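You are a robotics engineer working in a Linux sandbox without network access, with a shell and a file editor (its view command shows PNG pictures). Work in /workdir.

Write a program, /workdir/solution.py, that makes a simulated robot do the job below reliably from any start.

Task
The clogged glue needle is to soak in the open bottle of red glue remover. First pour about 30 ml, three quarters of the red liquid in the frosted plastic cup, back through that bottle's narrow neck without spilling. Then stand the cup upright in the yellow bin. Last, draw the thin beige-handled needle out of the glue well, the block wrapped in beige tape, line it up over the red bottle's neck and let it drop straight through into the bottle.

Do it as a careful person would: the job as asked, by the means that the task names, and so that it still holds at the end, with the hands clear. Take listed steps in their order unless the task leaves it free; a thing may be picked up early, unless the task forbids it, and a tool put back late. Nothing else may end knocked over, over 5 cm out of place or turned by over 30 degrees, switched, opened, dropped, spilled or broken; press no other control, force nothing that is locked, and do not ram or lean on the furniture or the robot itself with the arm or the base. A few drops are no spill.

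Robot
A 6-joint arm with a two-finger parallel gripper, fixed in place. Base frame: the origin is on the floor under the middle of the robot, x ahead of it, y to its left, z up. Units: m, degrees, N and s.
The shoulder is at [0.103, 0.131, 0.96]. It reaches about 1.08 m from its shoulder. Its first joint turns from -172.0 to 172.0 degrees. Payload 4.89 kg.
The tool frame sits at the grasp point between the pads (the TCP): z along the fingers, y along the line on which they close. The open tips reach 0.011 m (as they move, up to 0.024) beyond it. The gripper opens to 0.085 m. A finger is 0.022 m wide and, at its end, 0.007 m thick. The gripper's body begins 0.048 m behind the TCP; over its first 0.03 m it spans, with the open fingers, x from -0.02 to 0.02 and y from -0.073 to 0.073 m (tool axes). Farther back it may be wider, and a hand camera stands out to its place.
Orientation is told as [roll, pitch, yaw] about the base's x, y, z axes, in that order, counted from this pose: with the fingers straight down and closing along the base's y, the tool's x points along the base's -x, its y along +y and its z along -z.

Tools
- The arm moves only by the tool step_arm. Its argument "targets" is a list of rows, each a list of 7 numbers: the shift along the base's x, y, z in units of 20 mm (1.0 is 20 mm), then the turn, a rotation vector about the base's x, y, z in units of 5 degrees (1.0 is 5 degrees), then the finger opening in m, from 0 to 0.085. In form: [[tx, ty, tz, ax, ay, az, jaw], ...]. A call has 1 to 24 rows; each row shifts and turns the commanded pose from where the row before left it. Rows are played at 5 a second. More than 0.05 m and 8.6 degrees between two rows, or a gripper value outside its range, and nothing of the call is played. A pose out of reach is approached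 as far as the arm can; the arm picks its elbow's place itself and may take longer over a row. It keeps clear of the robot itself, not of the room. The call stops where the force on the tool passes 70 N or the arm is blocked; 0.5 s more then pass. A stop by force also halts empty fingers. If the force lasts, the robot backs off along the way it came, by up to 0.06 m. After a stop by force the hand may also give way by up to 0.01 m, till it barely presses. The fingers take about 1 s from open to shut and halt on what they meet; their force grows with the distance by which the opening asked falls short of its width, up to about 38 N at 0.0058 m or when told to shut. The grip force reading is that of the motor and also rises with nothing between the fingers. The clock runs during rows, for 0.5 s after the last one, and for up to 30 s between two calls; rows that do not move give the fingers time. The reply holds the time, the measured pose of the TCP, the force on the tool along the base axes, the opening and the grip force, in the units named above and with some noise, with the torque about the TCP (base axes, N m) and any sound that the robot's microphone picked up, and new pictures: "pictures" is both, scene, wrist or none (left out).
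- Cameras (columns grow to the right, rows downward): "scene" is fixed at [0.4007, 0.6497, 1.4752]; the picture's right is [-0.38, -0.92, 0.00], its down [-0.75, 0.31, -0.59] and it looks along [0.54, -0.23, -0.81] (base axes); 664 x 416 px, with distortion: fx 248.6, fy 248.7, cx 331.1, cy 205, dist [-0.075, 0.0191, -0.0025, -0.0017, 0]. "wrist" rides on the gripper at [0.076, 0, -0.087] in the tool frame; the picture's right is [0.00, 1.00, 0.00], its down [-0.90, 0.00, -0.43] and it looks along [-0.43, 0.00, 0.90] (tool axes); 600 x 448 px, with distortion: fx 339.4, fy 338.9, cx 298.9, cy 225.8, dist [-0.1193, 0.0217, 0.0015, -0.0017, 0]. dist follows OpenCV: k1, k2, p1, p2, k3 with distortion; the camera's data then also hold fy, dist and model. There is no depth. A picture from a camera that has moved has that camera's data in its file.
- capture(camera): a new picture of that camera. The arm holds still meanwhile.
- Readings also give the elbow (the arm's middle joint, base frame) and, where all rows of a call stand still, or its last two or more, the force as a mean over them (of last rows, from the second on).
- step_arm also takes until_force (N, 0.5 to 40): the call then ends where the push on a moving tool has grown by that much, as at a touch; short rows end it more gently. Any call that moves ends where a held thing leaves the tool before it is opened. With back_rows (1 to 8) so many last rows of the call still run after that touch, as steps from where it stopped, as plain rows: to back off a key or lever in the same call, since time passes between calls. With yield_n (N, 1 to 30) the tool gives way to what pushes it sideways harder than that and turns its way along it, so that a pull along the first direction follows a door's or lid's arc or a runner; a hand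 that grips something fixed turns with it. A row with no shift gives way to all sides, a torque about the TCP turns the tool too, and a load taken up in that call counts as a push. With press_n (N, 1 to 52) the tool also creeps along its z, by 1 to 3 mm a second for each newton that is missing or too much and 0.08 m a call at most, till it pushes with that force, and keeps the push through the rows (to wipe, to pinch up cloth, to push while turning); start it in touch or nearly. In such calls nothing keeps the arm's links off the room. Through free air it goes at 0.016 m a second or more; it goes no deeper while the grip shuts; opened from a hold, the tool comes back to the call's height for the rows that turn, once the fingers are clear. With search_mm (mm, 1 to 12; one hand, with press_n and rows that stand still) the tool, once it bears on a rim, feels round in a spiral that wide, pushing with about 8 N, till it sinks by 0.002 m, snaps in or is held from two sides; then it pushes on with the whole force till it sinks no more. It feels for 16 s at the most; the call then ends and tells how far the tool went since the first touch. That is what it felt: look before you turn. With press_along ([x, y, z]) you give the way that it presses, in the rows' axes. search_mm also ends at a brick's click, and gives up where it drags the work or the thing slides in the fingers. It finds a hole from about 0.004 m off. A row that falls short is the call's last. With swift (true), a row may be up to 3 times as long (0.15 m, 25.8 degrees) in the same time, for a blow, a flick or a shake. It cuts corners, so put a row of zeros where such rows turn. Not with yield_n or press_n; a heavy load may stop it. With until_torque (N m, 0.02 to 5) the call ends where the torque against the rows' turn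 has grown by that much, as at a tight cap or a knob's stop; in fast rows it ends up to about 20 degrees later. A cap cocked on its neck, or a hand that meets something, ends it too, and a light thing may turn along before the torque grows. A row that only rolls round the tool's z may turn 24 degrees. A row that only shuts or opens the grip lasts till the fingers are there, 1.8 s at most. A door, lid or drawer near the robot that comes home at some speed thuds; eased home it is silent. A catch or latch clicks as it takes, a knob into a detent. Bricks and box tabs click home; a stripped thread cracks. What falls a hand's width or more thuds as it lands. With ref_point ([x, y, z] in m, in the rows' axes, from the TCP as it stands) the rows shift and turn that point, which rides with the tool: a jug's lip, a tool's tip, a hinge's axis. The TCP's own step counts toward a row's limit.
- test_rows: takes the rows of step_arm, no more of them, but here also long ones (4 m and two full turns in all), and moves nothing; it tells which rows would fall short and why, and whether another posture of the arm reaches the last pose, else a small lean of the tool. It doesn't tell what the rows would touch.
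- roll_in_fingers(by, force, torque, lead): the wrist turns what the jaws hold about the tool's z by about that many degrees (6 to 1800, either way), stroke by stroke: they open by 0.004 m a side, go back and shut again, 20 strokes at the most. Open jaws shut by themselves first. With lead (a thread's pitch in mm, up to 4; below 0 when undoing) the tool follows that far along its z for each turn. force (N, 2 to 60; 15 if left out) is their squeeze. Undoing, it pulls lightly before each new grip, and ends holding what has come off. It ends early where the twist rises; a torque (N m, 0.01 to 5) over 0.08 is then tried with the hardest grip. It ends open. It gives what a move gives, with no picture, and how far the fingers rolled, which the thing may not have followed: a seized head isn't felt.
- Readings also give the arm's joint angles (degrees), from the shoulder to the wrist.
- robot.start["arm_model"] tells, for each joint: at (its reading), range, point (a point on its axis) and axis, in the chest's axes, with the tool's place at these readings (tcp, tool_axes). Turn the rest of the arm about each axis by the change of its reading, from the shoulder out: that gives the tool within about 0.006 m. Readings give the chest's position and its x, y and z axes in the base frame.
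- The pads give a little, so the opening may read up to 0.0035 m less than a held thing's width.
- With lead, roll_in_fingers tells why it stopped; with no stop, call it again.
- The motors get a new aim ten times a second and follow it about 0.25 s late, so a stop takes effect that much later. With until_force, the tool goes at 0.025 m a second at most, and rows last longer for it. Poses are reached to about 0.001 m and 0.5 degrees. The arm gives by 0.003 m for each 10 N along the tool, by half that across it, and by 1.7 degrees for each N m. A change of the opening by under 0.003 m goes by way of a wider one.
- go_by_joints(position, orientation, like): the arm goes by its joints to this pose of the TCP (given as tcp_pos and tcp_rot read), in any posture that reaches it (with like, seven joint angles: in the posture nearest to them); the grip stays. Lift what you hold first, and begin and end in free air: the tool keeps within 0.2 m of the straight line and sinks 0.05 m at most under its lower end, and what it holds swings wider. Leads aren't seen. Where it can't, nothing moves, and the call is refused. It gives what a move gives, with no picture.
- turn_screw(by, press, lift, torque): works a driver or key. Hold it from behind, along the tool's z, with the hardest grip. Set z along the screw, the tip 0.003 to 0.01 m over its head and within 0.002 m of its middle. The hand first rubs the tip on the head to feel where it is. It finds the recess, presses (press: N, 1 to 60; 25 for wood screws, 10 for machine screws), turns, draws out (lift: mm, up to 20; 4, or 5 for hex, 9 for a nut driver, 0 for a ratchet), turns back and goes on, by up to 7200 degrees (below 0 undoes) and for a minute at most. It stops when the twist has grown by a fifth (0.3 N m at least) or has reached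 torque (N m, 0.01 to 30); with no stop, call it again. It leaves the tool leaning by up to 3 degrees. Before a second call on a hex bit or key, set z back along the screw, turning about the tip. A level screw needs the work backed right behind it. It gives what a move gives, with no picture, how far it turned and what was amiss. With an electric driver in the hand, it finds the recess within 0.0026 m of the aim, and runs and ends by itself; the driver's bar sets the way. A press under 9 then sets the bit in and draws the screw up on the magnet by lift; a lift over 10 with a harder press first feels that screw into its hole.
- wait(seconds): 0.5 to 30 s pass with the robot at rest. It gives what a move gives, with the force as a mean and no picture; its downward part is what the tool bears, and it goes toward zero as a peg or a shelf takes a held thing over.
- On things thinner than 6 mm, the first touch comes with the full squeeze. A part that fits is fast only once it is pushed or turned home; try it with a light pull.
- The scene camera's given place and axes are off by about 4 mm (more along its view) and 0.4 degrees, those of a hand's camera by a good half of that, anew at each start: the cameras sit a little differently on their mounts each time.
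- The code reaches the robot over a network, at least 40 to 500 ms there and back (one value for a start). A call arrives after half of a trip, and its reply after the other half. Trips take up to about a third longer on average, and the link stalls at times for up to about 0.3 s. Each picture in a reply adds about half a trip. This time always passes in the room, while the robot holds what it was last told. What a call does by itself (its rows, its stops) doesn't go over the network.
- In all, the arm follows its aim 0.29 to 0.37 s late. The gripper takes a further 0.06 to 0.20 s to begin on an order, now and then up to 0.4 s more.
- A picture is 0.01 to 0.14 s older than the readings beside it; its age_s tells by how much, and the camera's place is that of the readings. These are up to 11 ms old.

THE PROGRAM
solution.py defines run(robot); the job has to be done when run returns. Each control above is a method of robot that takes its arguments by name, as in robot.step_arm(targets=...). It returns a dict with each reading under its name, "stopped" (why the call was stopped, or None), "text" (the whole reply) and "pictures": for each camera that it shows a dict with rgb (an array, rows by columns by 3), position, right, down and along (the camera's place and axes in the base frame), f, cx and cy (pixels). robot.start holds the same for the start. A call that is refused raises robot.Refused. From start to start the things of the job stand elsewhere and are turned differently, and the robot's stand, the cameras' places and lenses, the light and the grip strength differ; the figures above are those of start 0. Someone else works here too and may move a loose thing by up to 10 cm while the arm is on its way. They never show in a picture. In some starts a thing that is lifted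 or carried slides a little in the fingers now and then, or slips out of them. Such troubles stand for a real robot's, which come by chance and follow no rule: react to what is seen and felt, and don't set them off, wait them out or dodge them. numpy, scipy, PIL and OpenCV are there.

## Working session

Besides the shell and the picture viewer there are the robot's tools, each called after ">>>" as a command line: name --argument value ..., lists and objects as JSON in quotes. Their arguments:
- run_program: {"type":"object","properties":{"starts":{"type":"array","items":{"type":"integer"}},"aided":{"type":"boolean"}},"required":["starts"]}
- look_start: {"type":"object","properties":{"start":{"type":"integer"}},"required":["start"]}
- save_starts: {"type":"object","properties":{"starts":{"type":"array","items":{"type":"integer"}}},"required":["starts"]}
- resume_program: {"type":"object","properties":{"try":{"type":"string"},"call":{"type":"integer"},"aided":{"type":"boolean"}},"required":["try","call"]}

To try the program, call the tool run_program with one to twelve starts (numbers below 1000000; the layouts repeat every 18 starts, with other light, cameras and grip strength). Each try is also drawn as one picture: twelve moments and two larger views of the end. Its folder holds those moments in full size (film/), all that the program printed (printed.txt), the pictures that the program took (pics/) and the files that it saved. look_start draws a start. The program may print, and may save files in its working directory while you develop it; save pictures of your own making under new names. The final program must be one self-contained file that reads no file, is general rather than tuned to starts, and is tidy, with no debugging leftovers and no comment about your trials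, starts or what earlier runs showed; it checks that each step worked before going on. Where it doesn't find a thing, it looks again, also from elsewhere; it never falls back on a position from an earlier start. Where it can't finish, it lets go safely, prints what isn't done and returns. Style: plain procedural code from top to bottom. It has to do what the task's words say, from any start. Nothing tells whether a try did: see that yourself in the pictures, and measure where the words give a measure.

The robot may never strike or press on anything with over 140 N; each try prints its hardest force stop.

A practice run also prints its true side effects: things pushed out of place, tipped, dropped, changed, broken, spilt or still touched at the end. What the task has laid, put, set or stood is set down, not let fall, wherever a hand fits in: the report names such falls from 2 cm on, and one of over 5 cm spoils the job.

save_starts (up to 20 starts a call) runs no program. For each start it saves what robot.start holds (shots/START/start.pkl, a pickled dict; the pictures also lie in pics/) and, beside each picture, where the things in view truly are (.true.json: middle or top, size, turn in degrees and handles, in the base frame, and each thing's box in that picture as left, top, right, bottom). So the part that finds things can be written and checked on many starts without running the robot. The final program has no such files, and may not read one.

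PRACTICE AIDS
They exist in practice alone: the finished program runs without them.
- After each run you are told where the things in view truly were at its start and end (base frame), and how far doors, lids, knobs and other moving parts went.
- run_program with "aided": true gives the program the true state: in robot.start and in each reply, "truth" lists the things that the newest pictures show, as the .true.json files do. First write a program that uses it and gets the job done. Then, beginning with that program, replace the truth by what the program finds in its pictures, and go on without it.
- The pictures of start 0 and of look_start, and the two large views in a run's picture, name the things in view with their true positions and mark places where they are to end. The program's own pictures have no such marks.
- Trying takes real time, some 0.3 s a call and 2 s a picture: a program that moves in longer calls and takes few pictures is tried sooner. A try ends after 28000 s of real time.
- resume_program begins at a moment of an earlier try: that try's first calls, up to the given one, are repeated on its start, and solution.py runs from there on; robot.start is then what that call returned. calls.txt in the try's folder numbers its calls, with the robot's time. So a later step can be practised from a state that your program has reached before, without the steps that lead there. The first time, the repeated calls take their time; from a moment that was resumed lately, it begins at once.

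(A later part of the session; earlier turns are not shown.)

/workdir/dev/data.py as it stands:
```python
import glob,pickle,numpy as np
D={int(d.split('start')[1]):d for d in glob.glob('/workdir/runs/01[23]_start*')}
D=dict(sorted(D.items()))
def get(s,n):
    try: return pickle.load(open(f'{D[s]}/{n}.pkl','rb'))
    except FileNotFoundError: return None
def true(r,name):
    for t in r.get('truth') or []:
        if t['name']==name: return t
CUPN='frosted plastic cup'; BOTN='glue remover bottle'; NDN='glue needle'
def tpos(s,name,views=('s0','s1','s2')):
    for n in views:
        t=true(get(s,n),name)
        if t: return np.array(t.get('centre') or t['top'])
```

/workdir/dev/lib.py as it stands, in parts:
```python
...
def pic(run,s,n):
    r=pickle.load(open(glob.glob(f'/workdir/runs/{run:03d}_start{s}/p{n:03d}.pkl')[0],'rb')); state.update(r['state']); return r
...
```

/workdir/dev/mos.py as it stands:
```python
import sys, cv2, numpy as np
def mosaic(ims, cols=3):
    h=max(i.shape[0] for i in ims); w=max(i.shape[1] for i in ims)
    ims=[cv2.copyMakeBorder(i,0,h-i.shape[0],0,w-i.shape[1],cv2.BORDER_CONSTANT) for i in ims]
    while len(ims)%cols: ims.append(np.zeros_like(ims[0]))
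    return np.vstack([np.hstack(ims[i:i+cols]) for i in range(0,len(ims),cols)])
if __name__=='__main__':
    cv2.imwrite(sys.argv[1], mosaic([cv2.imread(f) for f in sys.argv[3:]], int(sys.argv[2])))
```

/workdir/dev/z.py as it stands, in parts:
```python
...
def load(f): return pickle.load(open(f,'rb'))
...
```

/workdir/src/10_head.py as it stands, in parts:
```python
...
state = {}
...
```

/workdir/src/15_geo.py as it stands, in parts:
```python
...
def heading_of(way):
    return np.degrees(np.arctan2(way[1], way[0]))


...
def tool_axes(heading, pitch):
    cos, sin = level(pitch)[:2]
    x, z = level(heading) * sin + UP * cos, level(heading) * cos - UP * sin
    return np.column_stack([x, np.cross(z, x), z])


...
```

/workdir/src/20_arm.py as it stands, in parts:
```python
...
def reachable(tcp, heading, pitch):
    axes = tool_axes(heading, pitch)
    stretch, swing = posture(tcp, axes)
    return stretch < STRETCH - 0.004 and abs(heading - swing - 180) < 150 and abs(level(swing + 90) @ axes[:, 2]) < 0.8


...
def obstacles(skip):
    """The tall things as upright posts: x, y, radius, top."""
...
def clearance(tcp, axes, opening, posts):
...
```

```bash
cd /workdir && cat runs/017_start0/log.txt | cut -c1-220; for s in 0 1 2 3 4 5 6 7 8 9 10 11; do echo "== $s"; grep likeliest runs/017_start$s/log.txt | sed -n 2p; python3 - <<E
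import pickle,glob
f=sorted(glob.glob('runs/017_start$s/p*.pkl'))
r=pickle.load(open(f[10],'rb'))
print(r['state']['places'])
for t in r['truth']:
    if 'needle' in str(t).lower(): print(t)
E
done
```

```text
p1 call 1 t4.0 survey/overview h195 p87.0 w0.0853
p2 call 2 t9.0 survey/overview h225 p87.0 w0.0853
p3 call 3 t13.4 survey/overview h250 p87.0 w0.0853
      spot_cup 0.28 [0.755  0.5284 0.8353]
      spot_cup 0.71 [0.4958 0.6003 0.8334]
      spot_cup 0.72 [0.4965 0.5997 0.8341]
      spot_bottle 0.23 [0.7527 0.502  0.8826]
      spot_bottle 0.52 [0.5677 0.7802 0.8833]
      spot_bottle 0.57 [0.5685 0.7797 0.8827]
      spot_bin 0.96 [  0.8283   0.1955 243.4834]
      spot_bin 0.54 [ 0.8181  0.1957 66.7113]
      spot_bin 0.00 None
      spot_well 0.85 [0.5804 0.5176 0.789 ]
      spot_well 0.96 [0.5797 0.5164 0.789 ]
      spot_well 0.87 [0.5787 0.5169 0.789 ]
p4 call 5 t22.3 find_needle/close_in h225 p90.0 w0.0853
      spot_well 0.93 [0.5798 0.5163 0.789 ]
p5 call 7 t27.7 find_needle/views_round h160 p100.0 w0.0853
p6 call 11 t37.4 find_needle/views_round h280 p100.0 w0.0853
p7 call 14 t43.6 find_needle/views_round h220 p100.0 w0.0853
      spot_needles 0.78[0.585 0.525 0.807] 0.78[0.585 0.525 0.807] 0.64[0.825 0.496 0.749] 0.44[0.828 0.468 0.748]
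      likeliest_needle [ 0.5852  0.525   0.8067 -0.0865 -0.2189 -0.9719]
p8 call 17 t52.7 pick_up_needle/pick_up_needle h250 p106.4 w0.0204
p9 call 27 t82.2 find_needle/views_round h160 p100.0 w0.0852
p10 call 31 t91.8 find_needle/views_round h280 p100.0 w0.0852
p11 call 34 t98.0 find_needle/views_round h220 p100.0 w0.0852
      spot_needles 1.00[0.581 0.583 0.749] 0.57[0.826 0.496 0.748] 0.49[0.793 0.488 0.751] 0.42[0.786 0.466 0.755]
      likeliest_needle [ 0.5806  0.5827  0.7488  0.4545 -0.8906 -0.0152]
p12 call 37 t110.4 pick_up_needle/pick_up_needle h315 p80.9 w0.0204
  call 38 112.6 stopped in row 7: the force on the tool changed by as much a None [0.5794, 0.5824, 0.7908] [0.3, -0.4, 0.4]
p13 call 45 t133.2 find_needle/views_round h163 p100.0 w0.0845
p14 call 49 t143.0 find_needle/views_round h283 p100.0 w0.0845
p15 call 52 t149.2 find_needle/views_round h223 p100.0 w0.0845
      spot_needles 1.07[0.58  0.582 0.748] 0.41[0.729 0.523 0.751] 0.38[0.803 0.472 0.749] 0.34[0.576 0.49  0.774]
      likeliest_needle [ 0.5803  0.5825  0.748   0.4431 -0.8959  0.032 ]
p16 call 55 t161.5 pick_up_needle/pick_up_needle h325 p77.9 w0.0195
  call 56 163.8 stopped in row 7: the force on the tool changed by as much a None [0.5798, 0.5835, 0.7911] [-0.4, 0.7, 0.5]
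p17 call 63 t184.9 find_needle/views_round h163 p100.0 w0.0854
p18 call 67 t194.6 find_needle/views_round h283 p100.0 w0.0854
p19 call 70 t200.8 find_needle/views_round h223 p100.0 w0.0854
      spot_needles 1.07[0.581 0.582 0.748] 1.07[0.581 0.582 0.748] 0.47[0.464 0.546 0.754] 0.40[0.727 0.523 0.752]
      likeliest_needle [ 0.5808  0.5817  0.748   0.4378 -0.8978  0.0476]
p20 call 73 t213.5 pick_up_needle/pick_up_needle h330 p76.7 w0.0204
  call 74 215.7 stopped in row 7: the force on the tool changed by as much a None [0.5791, 0.5828, 0.7916] [-0.7, -0.1, 1.1]
p21 call 81 t237.2 find_needle/views_round h163 p100.0 w0.0852
p22 call 85 t247.0 find_needle/views_round h283 p100.0 w0.0852
p23 call 88 t253.2 find_needle/views_round h223 p100.0 w0.0852
      spot_needles 1.03[0.58  0.582 0.749] 0.47[0.465 0.546 0.755] 0.45[0.719 0.527 0.756] 0.45[0.718 0.527 0.758]
      likeliest_needle [ 0.5804  0.5822  0.7486  0.448  -0.894   0.006 ]
p24 call 91 t265.1 pick_up_needle/pick_up_needle h315 p79.6 w0.0198
  call 92 267.4 stopped in row 7: the force on the tool changed by as much a None [0.5796, 0.5823, 0.7909] [0.7, -0.1, 1.2]
p25 call 99 t288.2 find_needle/views_round h163 p100.0 w0.0851
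p26 call 103 t297.9 find_needle/views_round h283 p100.0 w0.0851
p27 call 106 t304.2 find_needle/views_round h223 p100.0 w0.0851
      spot_needles 1.07[0.58  0.582 0.748] 0.44[0.718 0.527 0.758] 0.43[0.464 0.548 0.747] 0.43[0.719 0.527 0.757]
      likeliest_needle [ 0.5804  0.5821  0.7485  0.4465 -0.8948  0.0024]
p28 call 109 t316.5 pick_up_needle/pick_up_needle h315 p79.9 w0.02
  call 110 318.8 stopped in row 7: the force on the tool changed by as much a None [0.5789, 0.583, 0.7903] [-0.7, 0.9, -0.5]
p29 call 117 t339.6 find_needle/views_round h163 p100.0 w0.085
p30 call 121 t349.4 find_needle/views_round h283 p100.0 w0.085
p31 call 124 t355.6 find_needle/views_round h223 p100.0 w0.085
      spot_needles 1.03[0.581 0.582 0.748] 1.03[0.581 0.582 0.748] 0.43[0.72  0.527 0.755] 0.42[0.464 0.548 0.753]
      likeliest_needle [ 0.5805  0.5824  0.7481  0.4501 -0.8929 -0.0152]
p32 call 127 t367.8 pick_up_needle/pick_up_needle h315 p80.9 w0.02
  call 128 369.9 stopped in row 7: the force on the tool changed by as much a None [0.5807, 0.5821, 0.7912] [-0.1, 0.7, 1.0]
== 0
      likeliest_needle [ 0.5806  0.5827  0.7488  0.4545 -0.8906 -0.0152]
{'cup': array([0.49646628, 0.5996545 , 0.83412262]), 'bottle': array([0.56845812, 0.77972208, 0.88274075]), 'bin': array([8.28302799e-01, 1.95469431e-01, 2.43483403e+02]), 'well': array([0.57979189, 0.51625508, 0.789     ]), 'glue bottle': array([0.68974315, 0.6168642 , 0.876     ]), 'needle': array([0.58522897, 0.52496581, 0.8066568 ])}
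{'name': 'glue needle', 'centre': [0.59, 0.563, 0.752], 'size': [0.004, 0.004, 0.068], 'yaw': -153.0, 'tilt': 90, 'foot_top_z': [0.749, 0.755]}
== 1
      likeliest_needle [ 0.6042  0.5693  0.7579 -0.3775 -0.8464  0.3757]
{'cup': array([0.54548714, 0.65128432, 0.83339301]), 'bottle': array([0.74485639, 0.69770921, 0.88238011]), 'bin': array([8.56935239e-01, 1.79280269e-01, 2.13699119e+02]), 'well': array([0.58182643, 0.51592449, 0.789     ]), 'glue bottle': array([0.69056271, 0.61626561, 0.876     ]), 'needle': array([0.58589062, 0.52412892, 0.81013541])}
{'name': 'glue needle', 'centre': [0.596, 0.552, 0.764], 'size': [0.004, 0.004, 0.068], 'yaw': 37.0, 'tilt': 111, 'foot_top_z': [0.75, 0.779]}
== 2
      likeliest_needle [ 0.54    0.5842  0.7502 -0.3645 -0.9292  0.0619]
{'cup': array([0.42194674, 0.7591605 , 0.83384293]), 'bottle': array([0.32875114, 0.58287531, 0.88304245]), 'bin': array([7.75566951e-01, 1.58024528e-01, 2.01651271e+02]), 'well': array([0.51085385, 0.51714901, 0.789     ]), 'glue bottle': array([0.62055952, 0.61755094, 0.876     ]), 'needle': array([0.51559817, 0.52519911, 0.80829371])}
{'name': 'glue needle', 'centre': [0.531, 0.563, 0.752], 'size': [0.004, 0.004, 0.068], 'yaw': -21.0, 'tilt': 90, 'foot_top_z': [0.749, 0.755]}
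== 3
      likeliest_needle [ 0.5289  0.5802  0.7472  0.5867 -0.809  -0.0359]
{'cup': array([0.36604683, 0.60238266, 0.83330376]), 'bottle': array([0.34458949, 0.83258295, 0.88296655]), 'bin': array([9.04142210e-01, 2.17120190e-01, 2.33580435e+02]), 'well': array([0.5103857, 0.5165862, 0.789    ]), 'glue bottle': array([0.61884077, 0.61667969, 0.876     ]), 'needle': array([0.5154469 , 0.52522751, 0.80569359])}
{'name': 'glue needle', 'centre': [0.54, 0.561, 0.752], 'size': [0.004, 0.004, 0.068], 'yaw': -145.0, 'tilt': 90, 'foot_top_z': [0.749, 0.755]}
== 4
      likeliest_needle [ 0.5405  0.67    0.749  -0.0593 -0.9979  0.0241]
{'cup': array([0.39295747, 0.76359398, 0.83311743]), 'bottle': array([0.56799731, 0.73960953, 0.88302902]), 'bin': array([  0.84105006,   0.25779823, 247.95785803]), 'well': array([0.50897447, 0.51667897, 0.789     ]), 'glue bottle': array([0.61820117, 0.61804914, 0.876     ]), 'needle': array([0.5140821 , 0.52558568, 0.8063749 ])}
{'name': 'glue needle', 'centre': [0.54, 0.647, 0.752], 'size': [0.004, 0.004, 0.068], 'yaw': 176.0, 'tilt': 90, 'foot_top_z': [0.749, 0.755]}
== 5
      likeliest_needle [ 0.3357  0.6276  0.7503 -0.3075 -0.9502  0.0505]
{'cup': array([0.29390389, 0.81206302, 0.83389202]), 'bottle': array([0.24993853, 0.60146535, 0.88190108]), 'bin': array([  0.71832034,   0.22254583, 202.79833635]), 'well': array([0.43880702, 0.51601693, 0.789     ]), 'glue bottle': array([0.54850181, 0.61461102, 0.876     ]), 'needle': array([0.44388088, 0.52415887, 0.80730081])}
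{'name': 'glue needle', 'centre': [0.328, 0.607, 0.752], 'size': [0.004, 0.004, 0.068], 'yaw': 161.0, 'tilt': 90, 'foot_top_z': [0.749, 0.755]}
== 6
      likeliest_needle [ 0.5378  0.6555  0.7502 -0.2804 -0.9591  0.0393]
{'cup': array([0.33525605, 0.68753107, 0.83234264]), 'bottle': array([0.46558255, 0.67867401, 0.88299604]), 'bin': array([  0.7278882 ,   0.24293426, 214.84806233]), 'well': array([0.51017201, 0.58775772, 0.789     ]), 'glue bottle': array([0.61868158, 0.68887505, 0.876     ]), 'needle': array([0.51499249, 0.59637218, 0.80880395])}
{'name': 'glue needle', 'centre': [0.531, 0.633, 0.752], 'size': [0.004, 0.004, 0.068], 'yaw': -16.0, 'tilt': 90, 'foot_top_z': [0.749, 0.755]}
== 7
      likeliest_needle [ 0.5895  0.5139  0.808  -0.1803  0.0219 -0.9834]
{'cup': array([0.38870472, 0.62632862, 0.8329345 ]), 'bottle': array([0.54107703, 0.86045363, 0.88254766]), 'bin': array([  0.84866593,   0.2054627 , 135.90638914]), 'well': array([0.58046159, 0.51660604, 0.789     ]), 'glue bottle': array([0.68970866, 0.61683788, 0.876     ]), 'needle': array([0.58577493, 0.52514466, 0.80849769])}
{'name': 'glue needle', 'centre': [0.584, 0.515, 0.788], 'size': [0.004, 0.004, 0.068], 'yaw': 126.0, 'tilt': 14, 'foot_top_z': [0.754, 0.821]}
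== 8
      likeliest_needle [ 0.5148  0.5399  0.7496 -0.3347 -0.9423  0.0058]
{'cup': array([0.32529898, 0.76331322, 0.83276378]), 'bottle': array([0.45208972, 0.77357808, 0.88322762]), 'bin': array([7.41931214e-01, 1.17478206e-01, 1.30097719e+02]), 'well': array([0.47525041, 0.48077451, 0.789     ]), 'glue bottle': array([0.58433881, 0.58161022, 0.876     ]), 'needle': array([0.48048266, 0.48934598, 0.80714065])}
{'name': 'glue needle', 'centre': [0.506, 0.519, 0.752], 'size': [0.004, 0.004, 0.068], 'yaw': -19.0, 'tilt': 90, 'foot_top_z': [0.749, 0.755]}
== 9
      likeliest_needle [ 0.5115  0.5955  0.755  -0.688  -0.6169  0.3822]
{'cup': array([0.32865685, 0.82593668, 0.83579416]), 'bottle': array([0.37986174, 0.93517033, 0.88275178]), 'bin': array([7.96608059e-01, 2.65476875e-01, 2.73575699e+02]), 'well': array([0.47300927, 0.55244113, 0.789     ]), 'glue bottle': array([0.5824978 , 0.65329938, 0.876     ]), 'needle': array([0.47836647, 0.56101373, 0.80769076])}
{'name': 'glue needle', 'centre': [0.497, 0.581, 0.764], 'size': [0.004, 0.004, 0.068], 'yaw': 132.0, 'tilt': 112, 'foot_top_z': [0.75, 0.779]}
== 10
      likeliest_needle [ 0.5883  0.6617  0.7505 -0.2911 -0.9566  0.0131]
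{'cup': array([0.38757452, 0.64718193, 0.83339625]), 'bottle': array([0.57618133, 0.7025001 , 0.88167688]), 'bin': array([  0.84639306,   0.26277467, 255.44859924]), 'well': array([0.54488826, 0.55214579, 0.789     ]), 'glue bottle': array([0.65446775, 0.65248785, 0.876     ]), 'needle': array([0.55049055, 0.56094006, 0.80761063])}
{'name': 'glue needle', 'centre': [0.582, 0.64, 0.752], 'size': [0.004, 0.004, 0.068], 'yaw': 163.0, 'tilt': 90, 'foot_top_z': [0.749, 0.755]}
== 11
      likeliest_needle [ 0.434   0.7855  0.7492 -0.2271 -0.9735  0.0275]
{'cup': array([0.33103574, 0.69054212, 0.832389  ]), 'bottle': array([0.38722541, 0.79714162, 0.88299665]), 'bin': array([  0.79060799,   0.23199261, 129.12362218]), 'well': array([0.47355248, 0.55187157, 0.789     ]), 'glue bottle': array([0.58303962, 0.65188542, 0.876     ]), 'needle': array([0.47871716, 0.56079644, 0.80713609])}
{'name': 'glue needle', 'centre': [0.429, 0.762, 0.752], 'size': [0.004, 0.004, 0.068], 'yaw': 167.0, 'tilt': 90, 'foot_top_z': [0.749, 0.755]}
```

View /workdir/runs/017_start0/film.png

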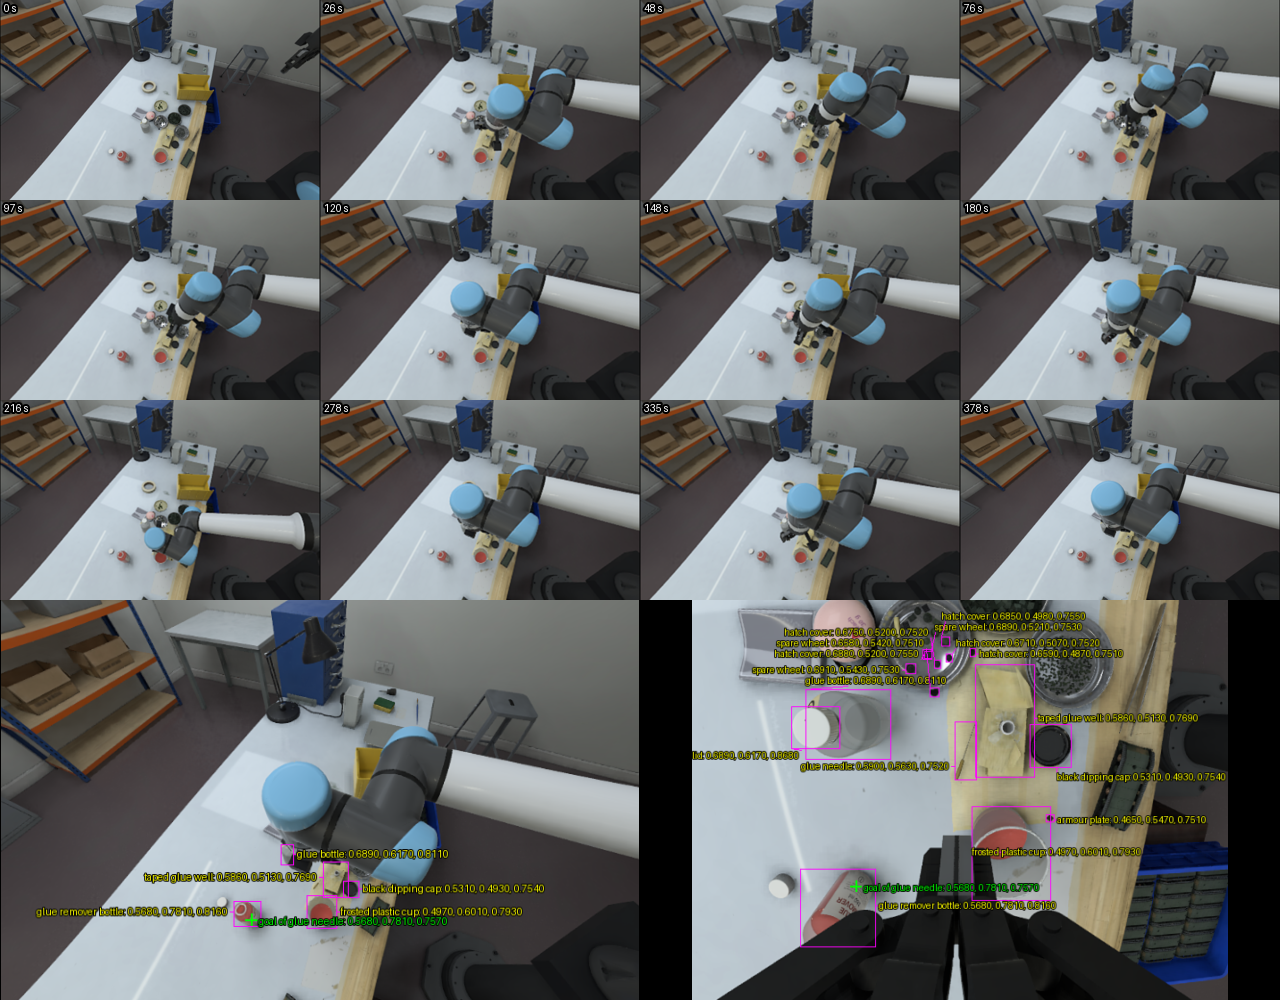

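```bash
cd /workdir && cat > dev/t_g.py <<'E'
from lib import *
import re
for s in range(12):
    r=pic(17,s,11)
    l=[x for x in open(f'/workdir/runs/017_start{s}/log.txt') if 'likeliest' in x][1]
    n=np.array(l.split('[')[1].split(']')[0].split(),float).reshape(2,3)
    state['places'].pop('cup')
    posts=obstacles(['well']); h0=heading_of(n[1])%360
    w=[t for t in r['truth'] if 'well' in t['name']][0]
    print(s,round(h0),w['size'],w['yaw'],np.array(w['centre'])-state['places']['well'])
    for pitch in (70,80,90,100):
        print('   ',pitch,[ (round(1000*clearance(n[0]-tool_axes(h,pitch)@[-.002,0,.016],tool_axes(h,pitch),.02,posts)) if reachable(n[0],h,pitch) else None) for h in h0+np.arange(-60,61,15)])
E
cd dev && python3 t_g.py
```

```text
0 297 [0.111, 0.058, 0.039] -45.0 [ 0.0062 -0.0033 -0.02  ]
    70 [8, 8, 6, 12, 24, 38, 33, 24, 17]
    80 [16, 18, 11, 11, 17, 28, 26, 10, -4]
    90 [26, 29, 18, 12, 12, 18, 26, 3, -18]
    100 [42, 40, 27, 16, 10, 10, 17, 5, -23]
1 246 [0.111, 0.058, 0.039] -45.0 [ 0.0032 -0.0019 -0.02  ]
    70 [-20, -30, -30, -20, -8, -7, -10, -4, 8]
    80 [-12, -18, -18, -12, 4, 4, -4, -6, 0]
    90 [6, 1, 1, 6, 14, 16, 5, -3, -4]
    100 [26, 24, 24, 26, 30, 28, 15, 2, -5]
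2 249 [0.111, 0.058, 0.039] -45.0 [ 0.0031 -0.0031 -0.02  ]
    70 [-30, -30, -30, -19, -17, -21, -18, -7, 7]
    80 [-26, -26, -26, -12, -4, -12, -17, -14, -3]
    90 [-10, -12, -10, -2, 9, -1, -11, -16, -12]
    100 [12, 11, 12, 15, 19, 11, -2, -13, -18]
3 306 [0.111, 0.058, 0.039] -45.0 [ 0.0046 -0.0036 -0.02  ]
    70 [-8, -10, -10, -1, 12, 24, 14, 6, 0]
    80 [6, -1, -7, -5, 4, 16, 7, -9, -22]
    90 [14, 10, -1, -6, -4, 5, 10, -13, -35]
    100 [26, 21, 8, -3, -8, -5, 3, -8, -33]
4 267 [0.111, 0.058, 0.039] -45.0 [ 0.005  -0.0027 -0.02  ]
    70 [-26, -26, -33, -35, -29, -27, -23, -23, -23]
    80 [-11, -19, -30, -30, -30, -11, -13, -25, -28]
    90 [-2, -14, -22, -23, -19, -9, -16, -35, -35]
    100 [8, 3, -7, -12, -8, -1, -11, -34, -35]
5 252 [0.111, 0.058, 0.039] -45.0 [ 0.0042 -0.002  -0.02  ]
    70 [-7, -6, -1, 7, 17, 17, 3, -9, -14]
    80 [-32, -30, -17, -1, 16, 6, -5, -10, -7]
    90 [-35, -35, -20, 2, 7, -3, -9, -6, 3]
    100 [-35, -34, -15, 0, -4, -11, -8, 1, 14]
6 254 [0.111, 0.058, 0.039] -44.0 [ 0.0048 -0.0028 -0.02  ]
    70 [-30, -30, -23, -19, -16, -23, -23, -24, -26]
    80 [-26, -26, -24, -10, -21, -23, -16, -11, -17]
    90 [-13, -12, -9, -20, -22, -15, -13, -15, -12]
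    100 [-12, -14, -21, -23, -17, -4, -6, -16, -17]
7 173 [0.111, 0.058, 0.039] -45.0 [ 0.0045 -0.0016 -0.02  ]
    70 [62, 49, 40, 36, 38, 46, 31, 23, 23]
    80 [54, 45, 40, 41, 47, 58, 52, 46, 46]
    90 [46, 41, 42, 48, 58, 70, 72, 69, 69]
    100 [39, 40, 46, 56, 69, 83, 93, 91, 91]
8 250 [0.111, 0.058, 0.039] -45.0 [ 0.0037 -0.0018 -0.02  ]
    70 [-25, -30, -30, -24, -25, -23, -23, -18, -4]
    80 [-26, -26, -26, -23, -9, -12, -22, -22, -14]
    90 [-12, -15, -15, -10, -1, 0, -12, -21, -21]
    100 [7, 5, 6, 8, 12, 13, -1, -14, -23]
9 222 [0.111, 0.058, 0.039] -45.0 [ 0.005  -0.0024 -0.02  ]
    70 [-15, -14, -14, -30, -30, -29, -15, -12, -17]
    80 [-5, 1, -13, -21, -21, -20, -7, 0, -8]
    90 [6, 11, 2, -4, -6, -3, 5, 14, 2]
    100 [18, 24, 20, 18, 17, 18, 21, 26, 13]
10 253 [0.111, 0.058, 0.039] -45.0 [ 0.0051 -0.0031 -0.02  ]
    70 [None, None, None, None, None, None, -39, -39, -39]
    80 [-29, -33, -33, -33, -33, -33, -33, -33, -33]
    90 [-33, -33, -32, -26, -23, -23, -23, -22, -22]
    100 [-30, -22, -13, -13, -22, -23, -24, -27, -27]
11 257 [0.111, 0.058, 0.039] -44.0 [ 0.0044 -0.0009 -0.02  ]
    70 [None, None, None, None, None, None, None, None, -40]
    80 [-25, -12, -11, -23, -27, -33, -33, -33, -33]
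    90 [-22, -24, -29, -33, -33, -30, -25, -19, -23]
    100 [-33, -33, -33, -32, -24, -18, -7, -12, -15]
```

```bash
cd /workdir && grep -l -i "left the tool\|leaves the tool\|not in the fingers" runs/*/printed.txt runs/*/calls.txt runs/*/log.txt 2>/dev/null | head -20; cat runs/017_start3/log.txt | cut -c1-200 | tail -28
```

```text
runs/017_start0/printed.txt
runs/017_start1/printed.txt
runs/017_start10/printed.txt
runs/017_start11/printed.txt
runs/017_start2/printed.txt
runs/017_start3/printed.txt
runs/017_start4/printed.txt
runs/017_start5/printed.txt
runs/017_start6/printed.txt
runs/017_start7/printed.txt
runs/017_start8/printed.txt
runs/017_start9/printed.txt
p6 call 11 t35.7 find_needle/views_round h284 p100.0 w0.0853
p7 call 14 t41.2 find_needle/views_round h224 p100.0 w0.0853
      spot_needles 0.73[0.515 0.525 0.806] 0.73[0.515 0.525 0.806] 0.51[0.758 0.498 0.746] 0.40[0.728 0.488 0.748]
      likeliest_needle [ 0.5154  0.5252  0.8057 -0.1179 -0.2429 -0.9629]
p8 call 17 t49.1 pick_up_needle/pick_up_needle h245 p104.3 w0.0205
  call 22 64.5  thud [0.5234, 0.542, 0.9898] [-0.1, 0.3, 0.5]
p9 call 26 t75.1 find_needle/views_round h164 p100.0 w0.0851
p10 call 30 t84.1 find_needle/views_round h284 p100.0 w0.0851
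p11 call 33 t89.6 find_needle/views_round h224 p100.0 w0.0851
      spot_needles 1.00[0.529 0.58  0.747] 0.41[0.727 0.488 0.749] 0.38[0.758 0.469 0.748] 0.36[0.659 0.524 0.75 ]
      likeliest_needle [ 0.5289  0.5802  0.7472  0.5867 -0.809  -0.0359]
p12 call 36 t100.4 pick_up_needle/pick_up_needle h305 p82.1 w0.0202
  call 37 103.2 stopped in row 11: the force on the tool changed by as much  None [0.5287, 0.58, 0.7755] [-0.3, 0.9, 1.0]
p13 call 43 t120.6 close_in/look_at_bottle h246 p115.0 w0.0041
      spot_bottle 0.69 [0.345  0.8332 0.8832]
      fit_held_needle 0.52 [  0.0518   0.       0.0391 169.7392]
p14 call 45 t127.8 drop_the_needle/line_up_needle h245 p169.7 w0.0041
      neck 0.47 [0.3455 0.8354 0.8824]
      fit_held_needle 0.89 [  0.0534   0.       0.0359 169.7392]
p15 call 46 t129.3 drop_the_needle/line_up_needle h245 p169.7 w0.0041
      fit_held_needle 0.89 [  0.0534   0.       0.0359 169.7392]
p16 call 49 t134.9 drop_the_needle/set_jaw h245 p169.7 w0.0201
      fit_held_needle 0.00 [  0.0497   0.       0.0311 169.7392]
p17 call 52 t144.5 drop_the_needle/views_round h186 p100.0 w0.0849
p18 call 54 t151.5 drop_the_needle/views_round h306 p100.0 w0.0849
p19 call 55 t155.3 drop_the_needle/views_round h246 p100.0 w0.0849
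      spot_needles 
      likeliest_needle None
```

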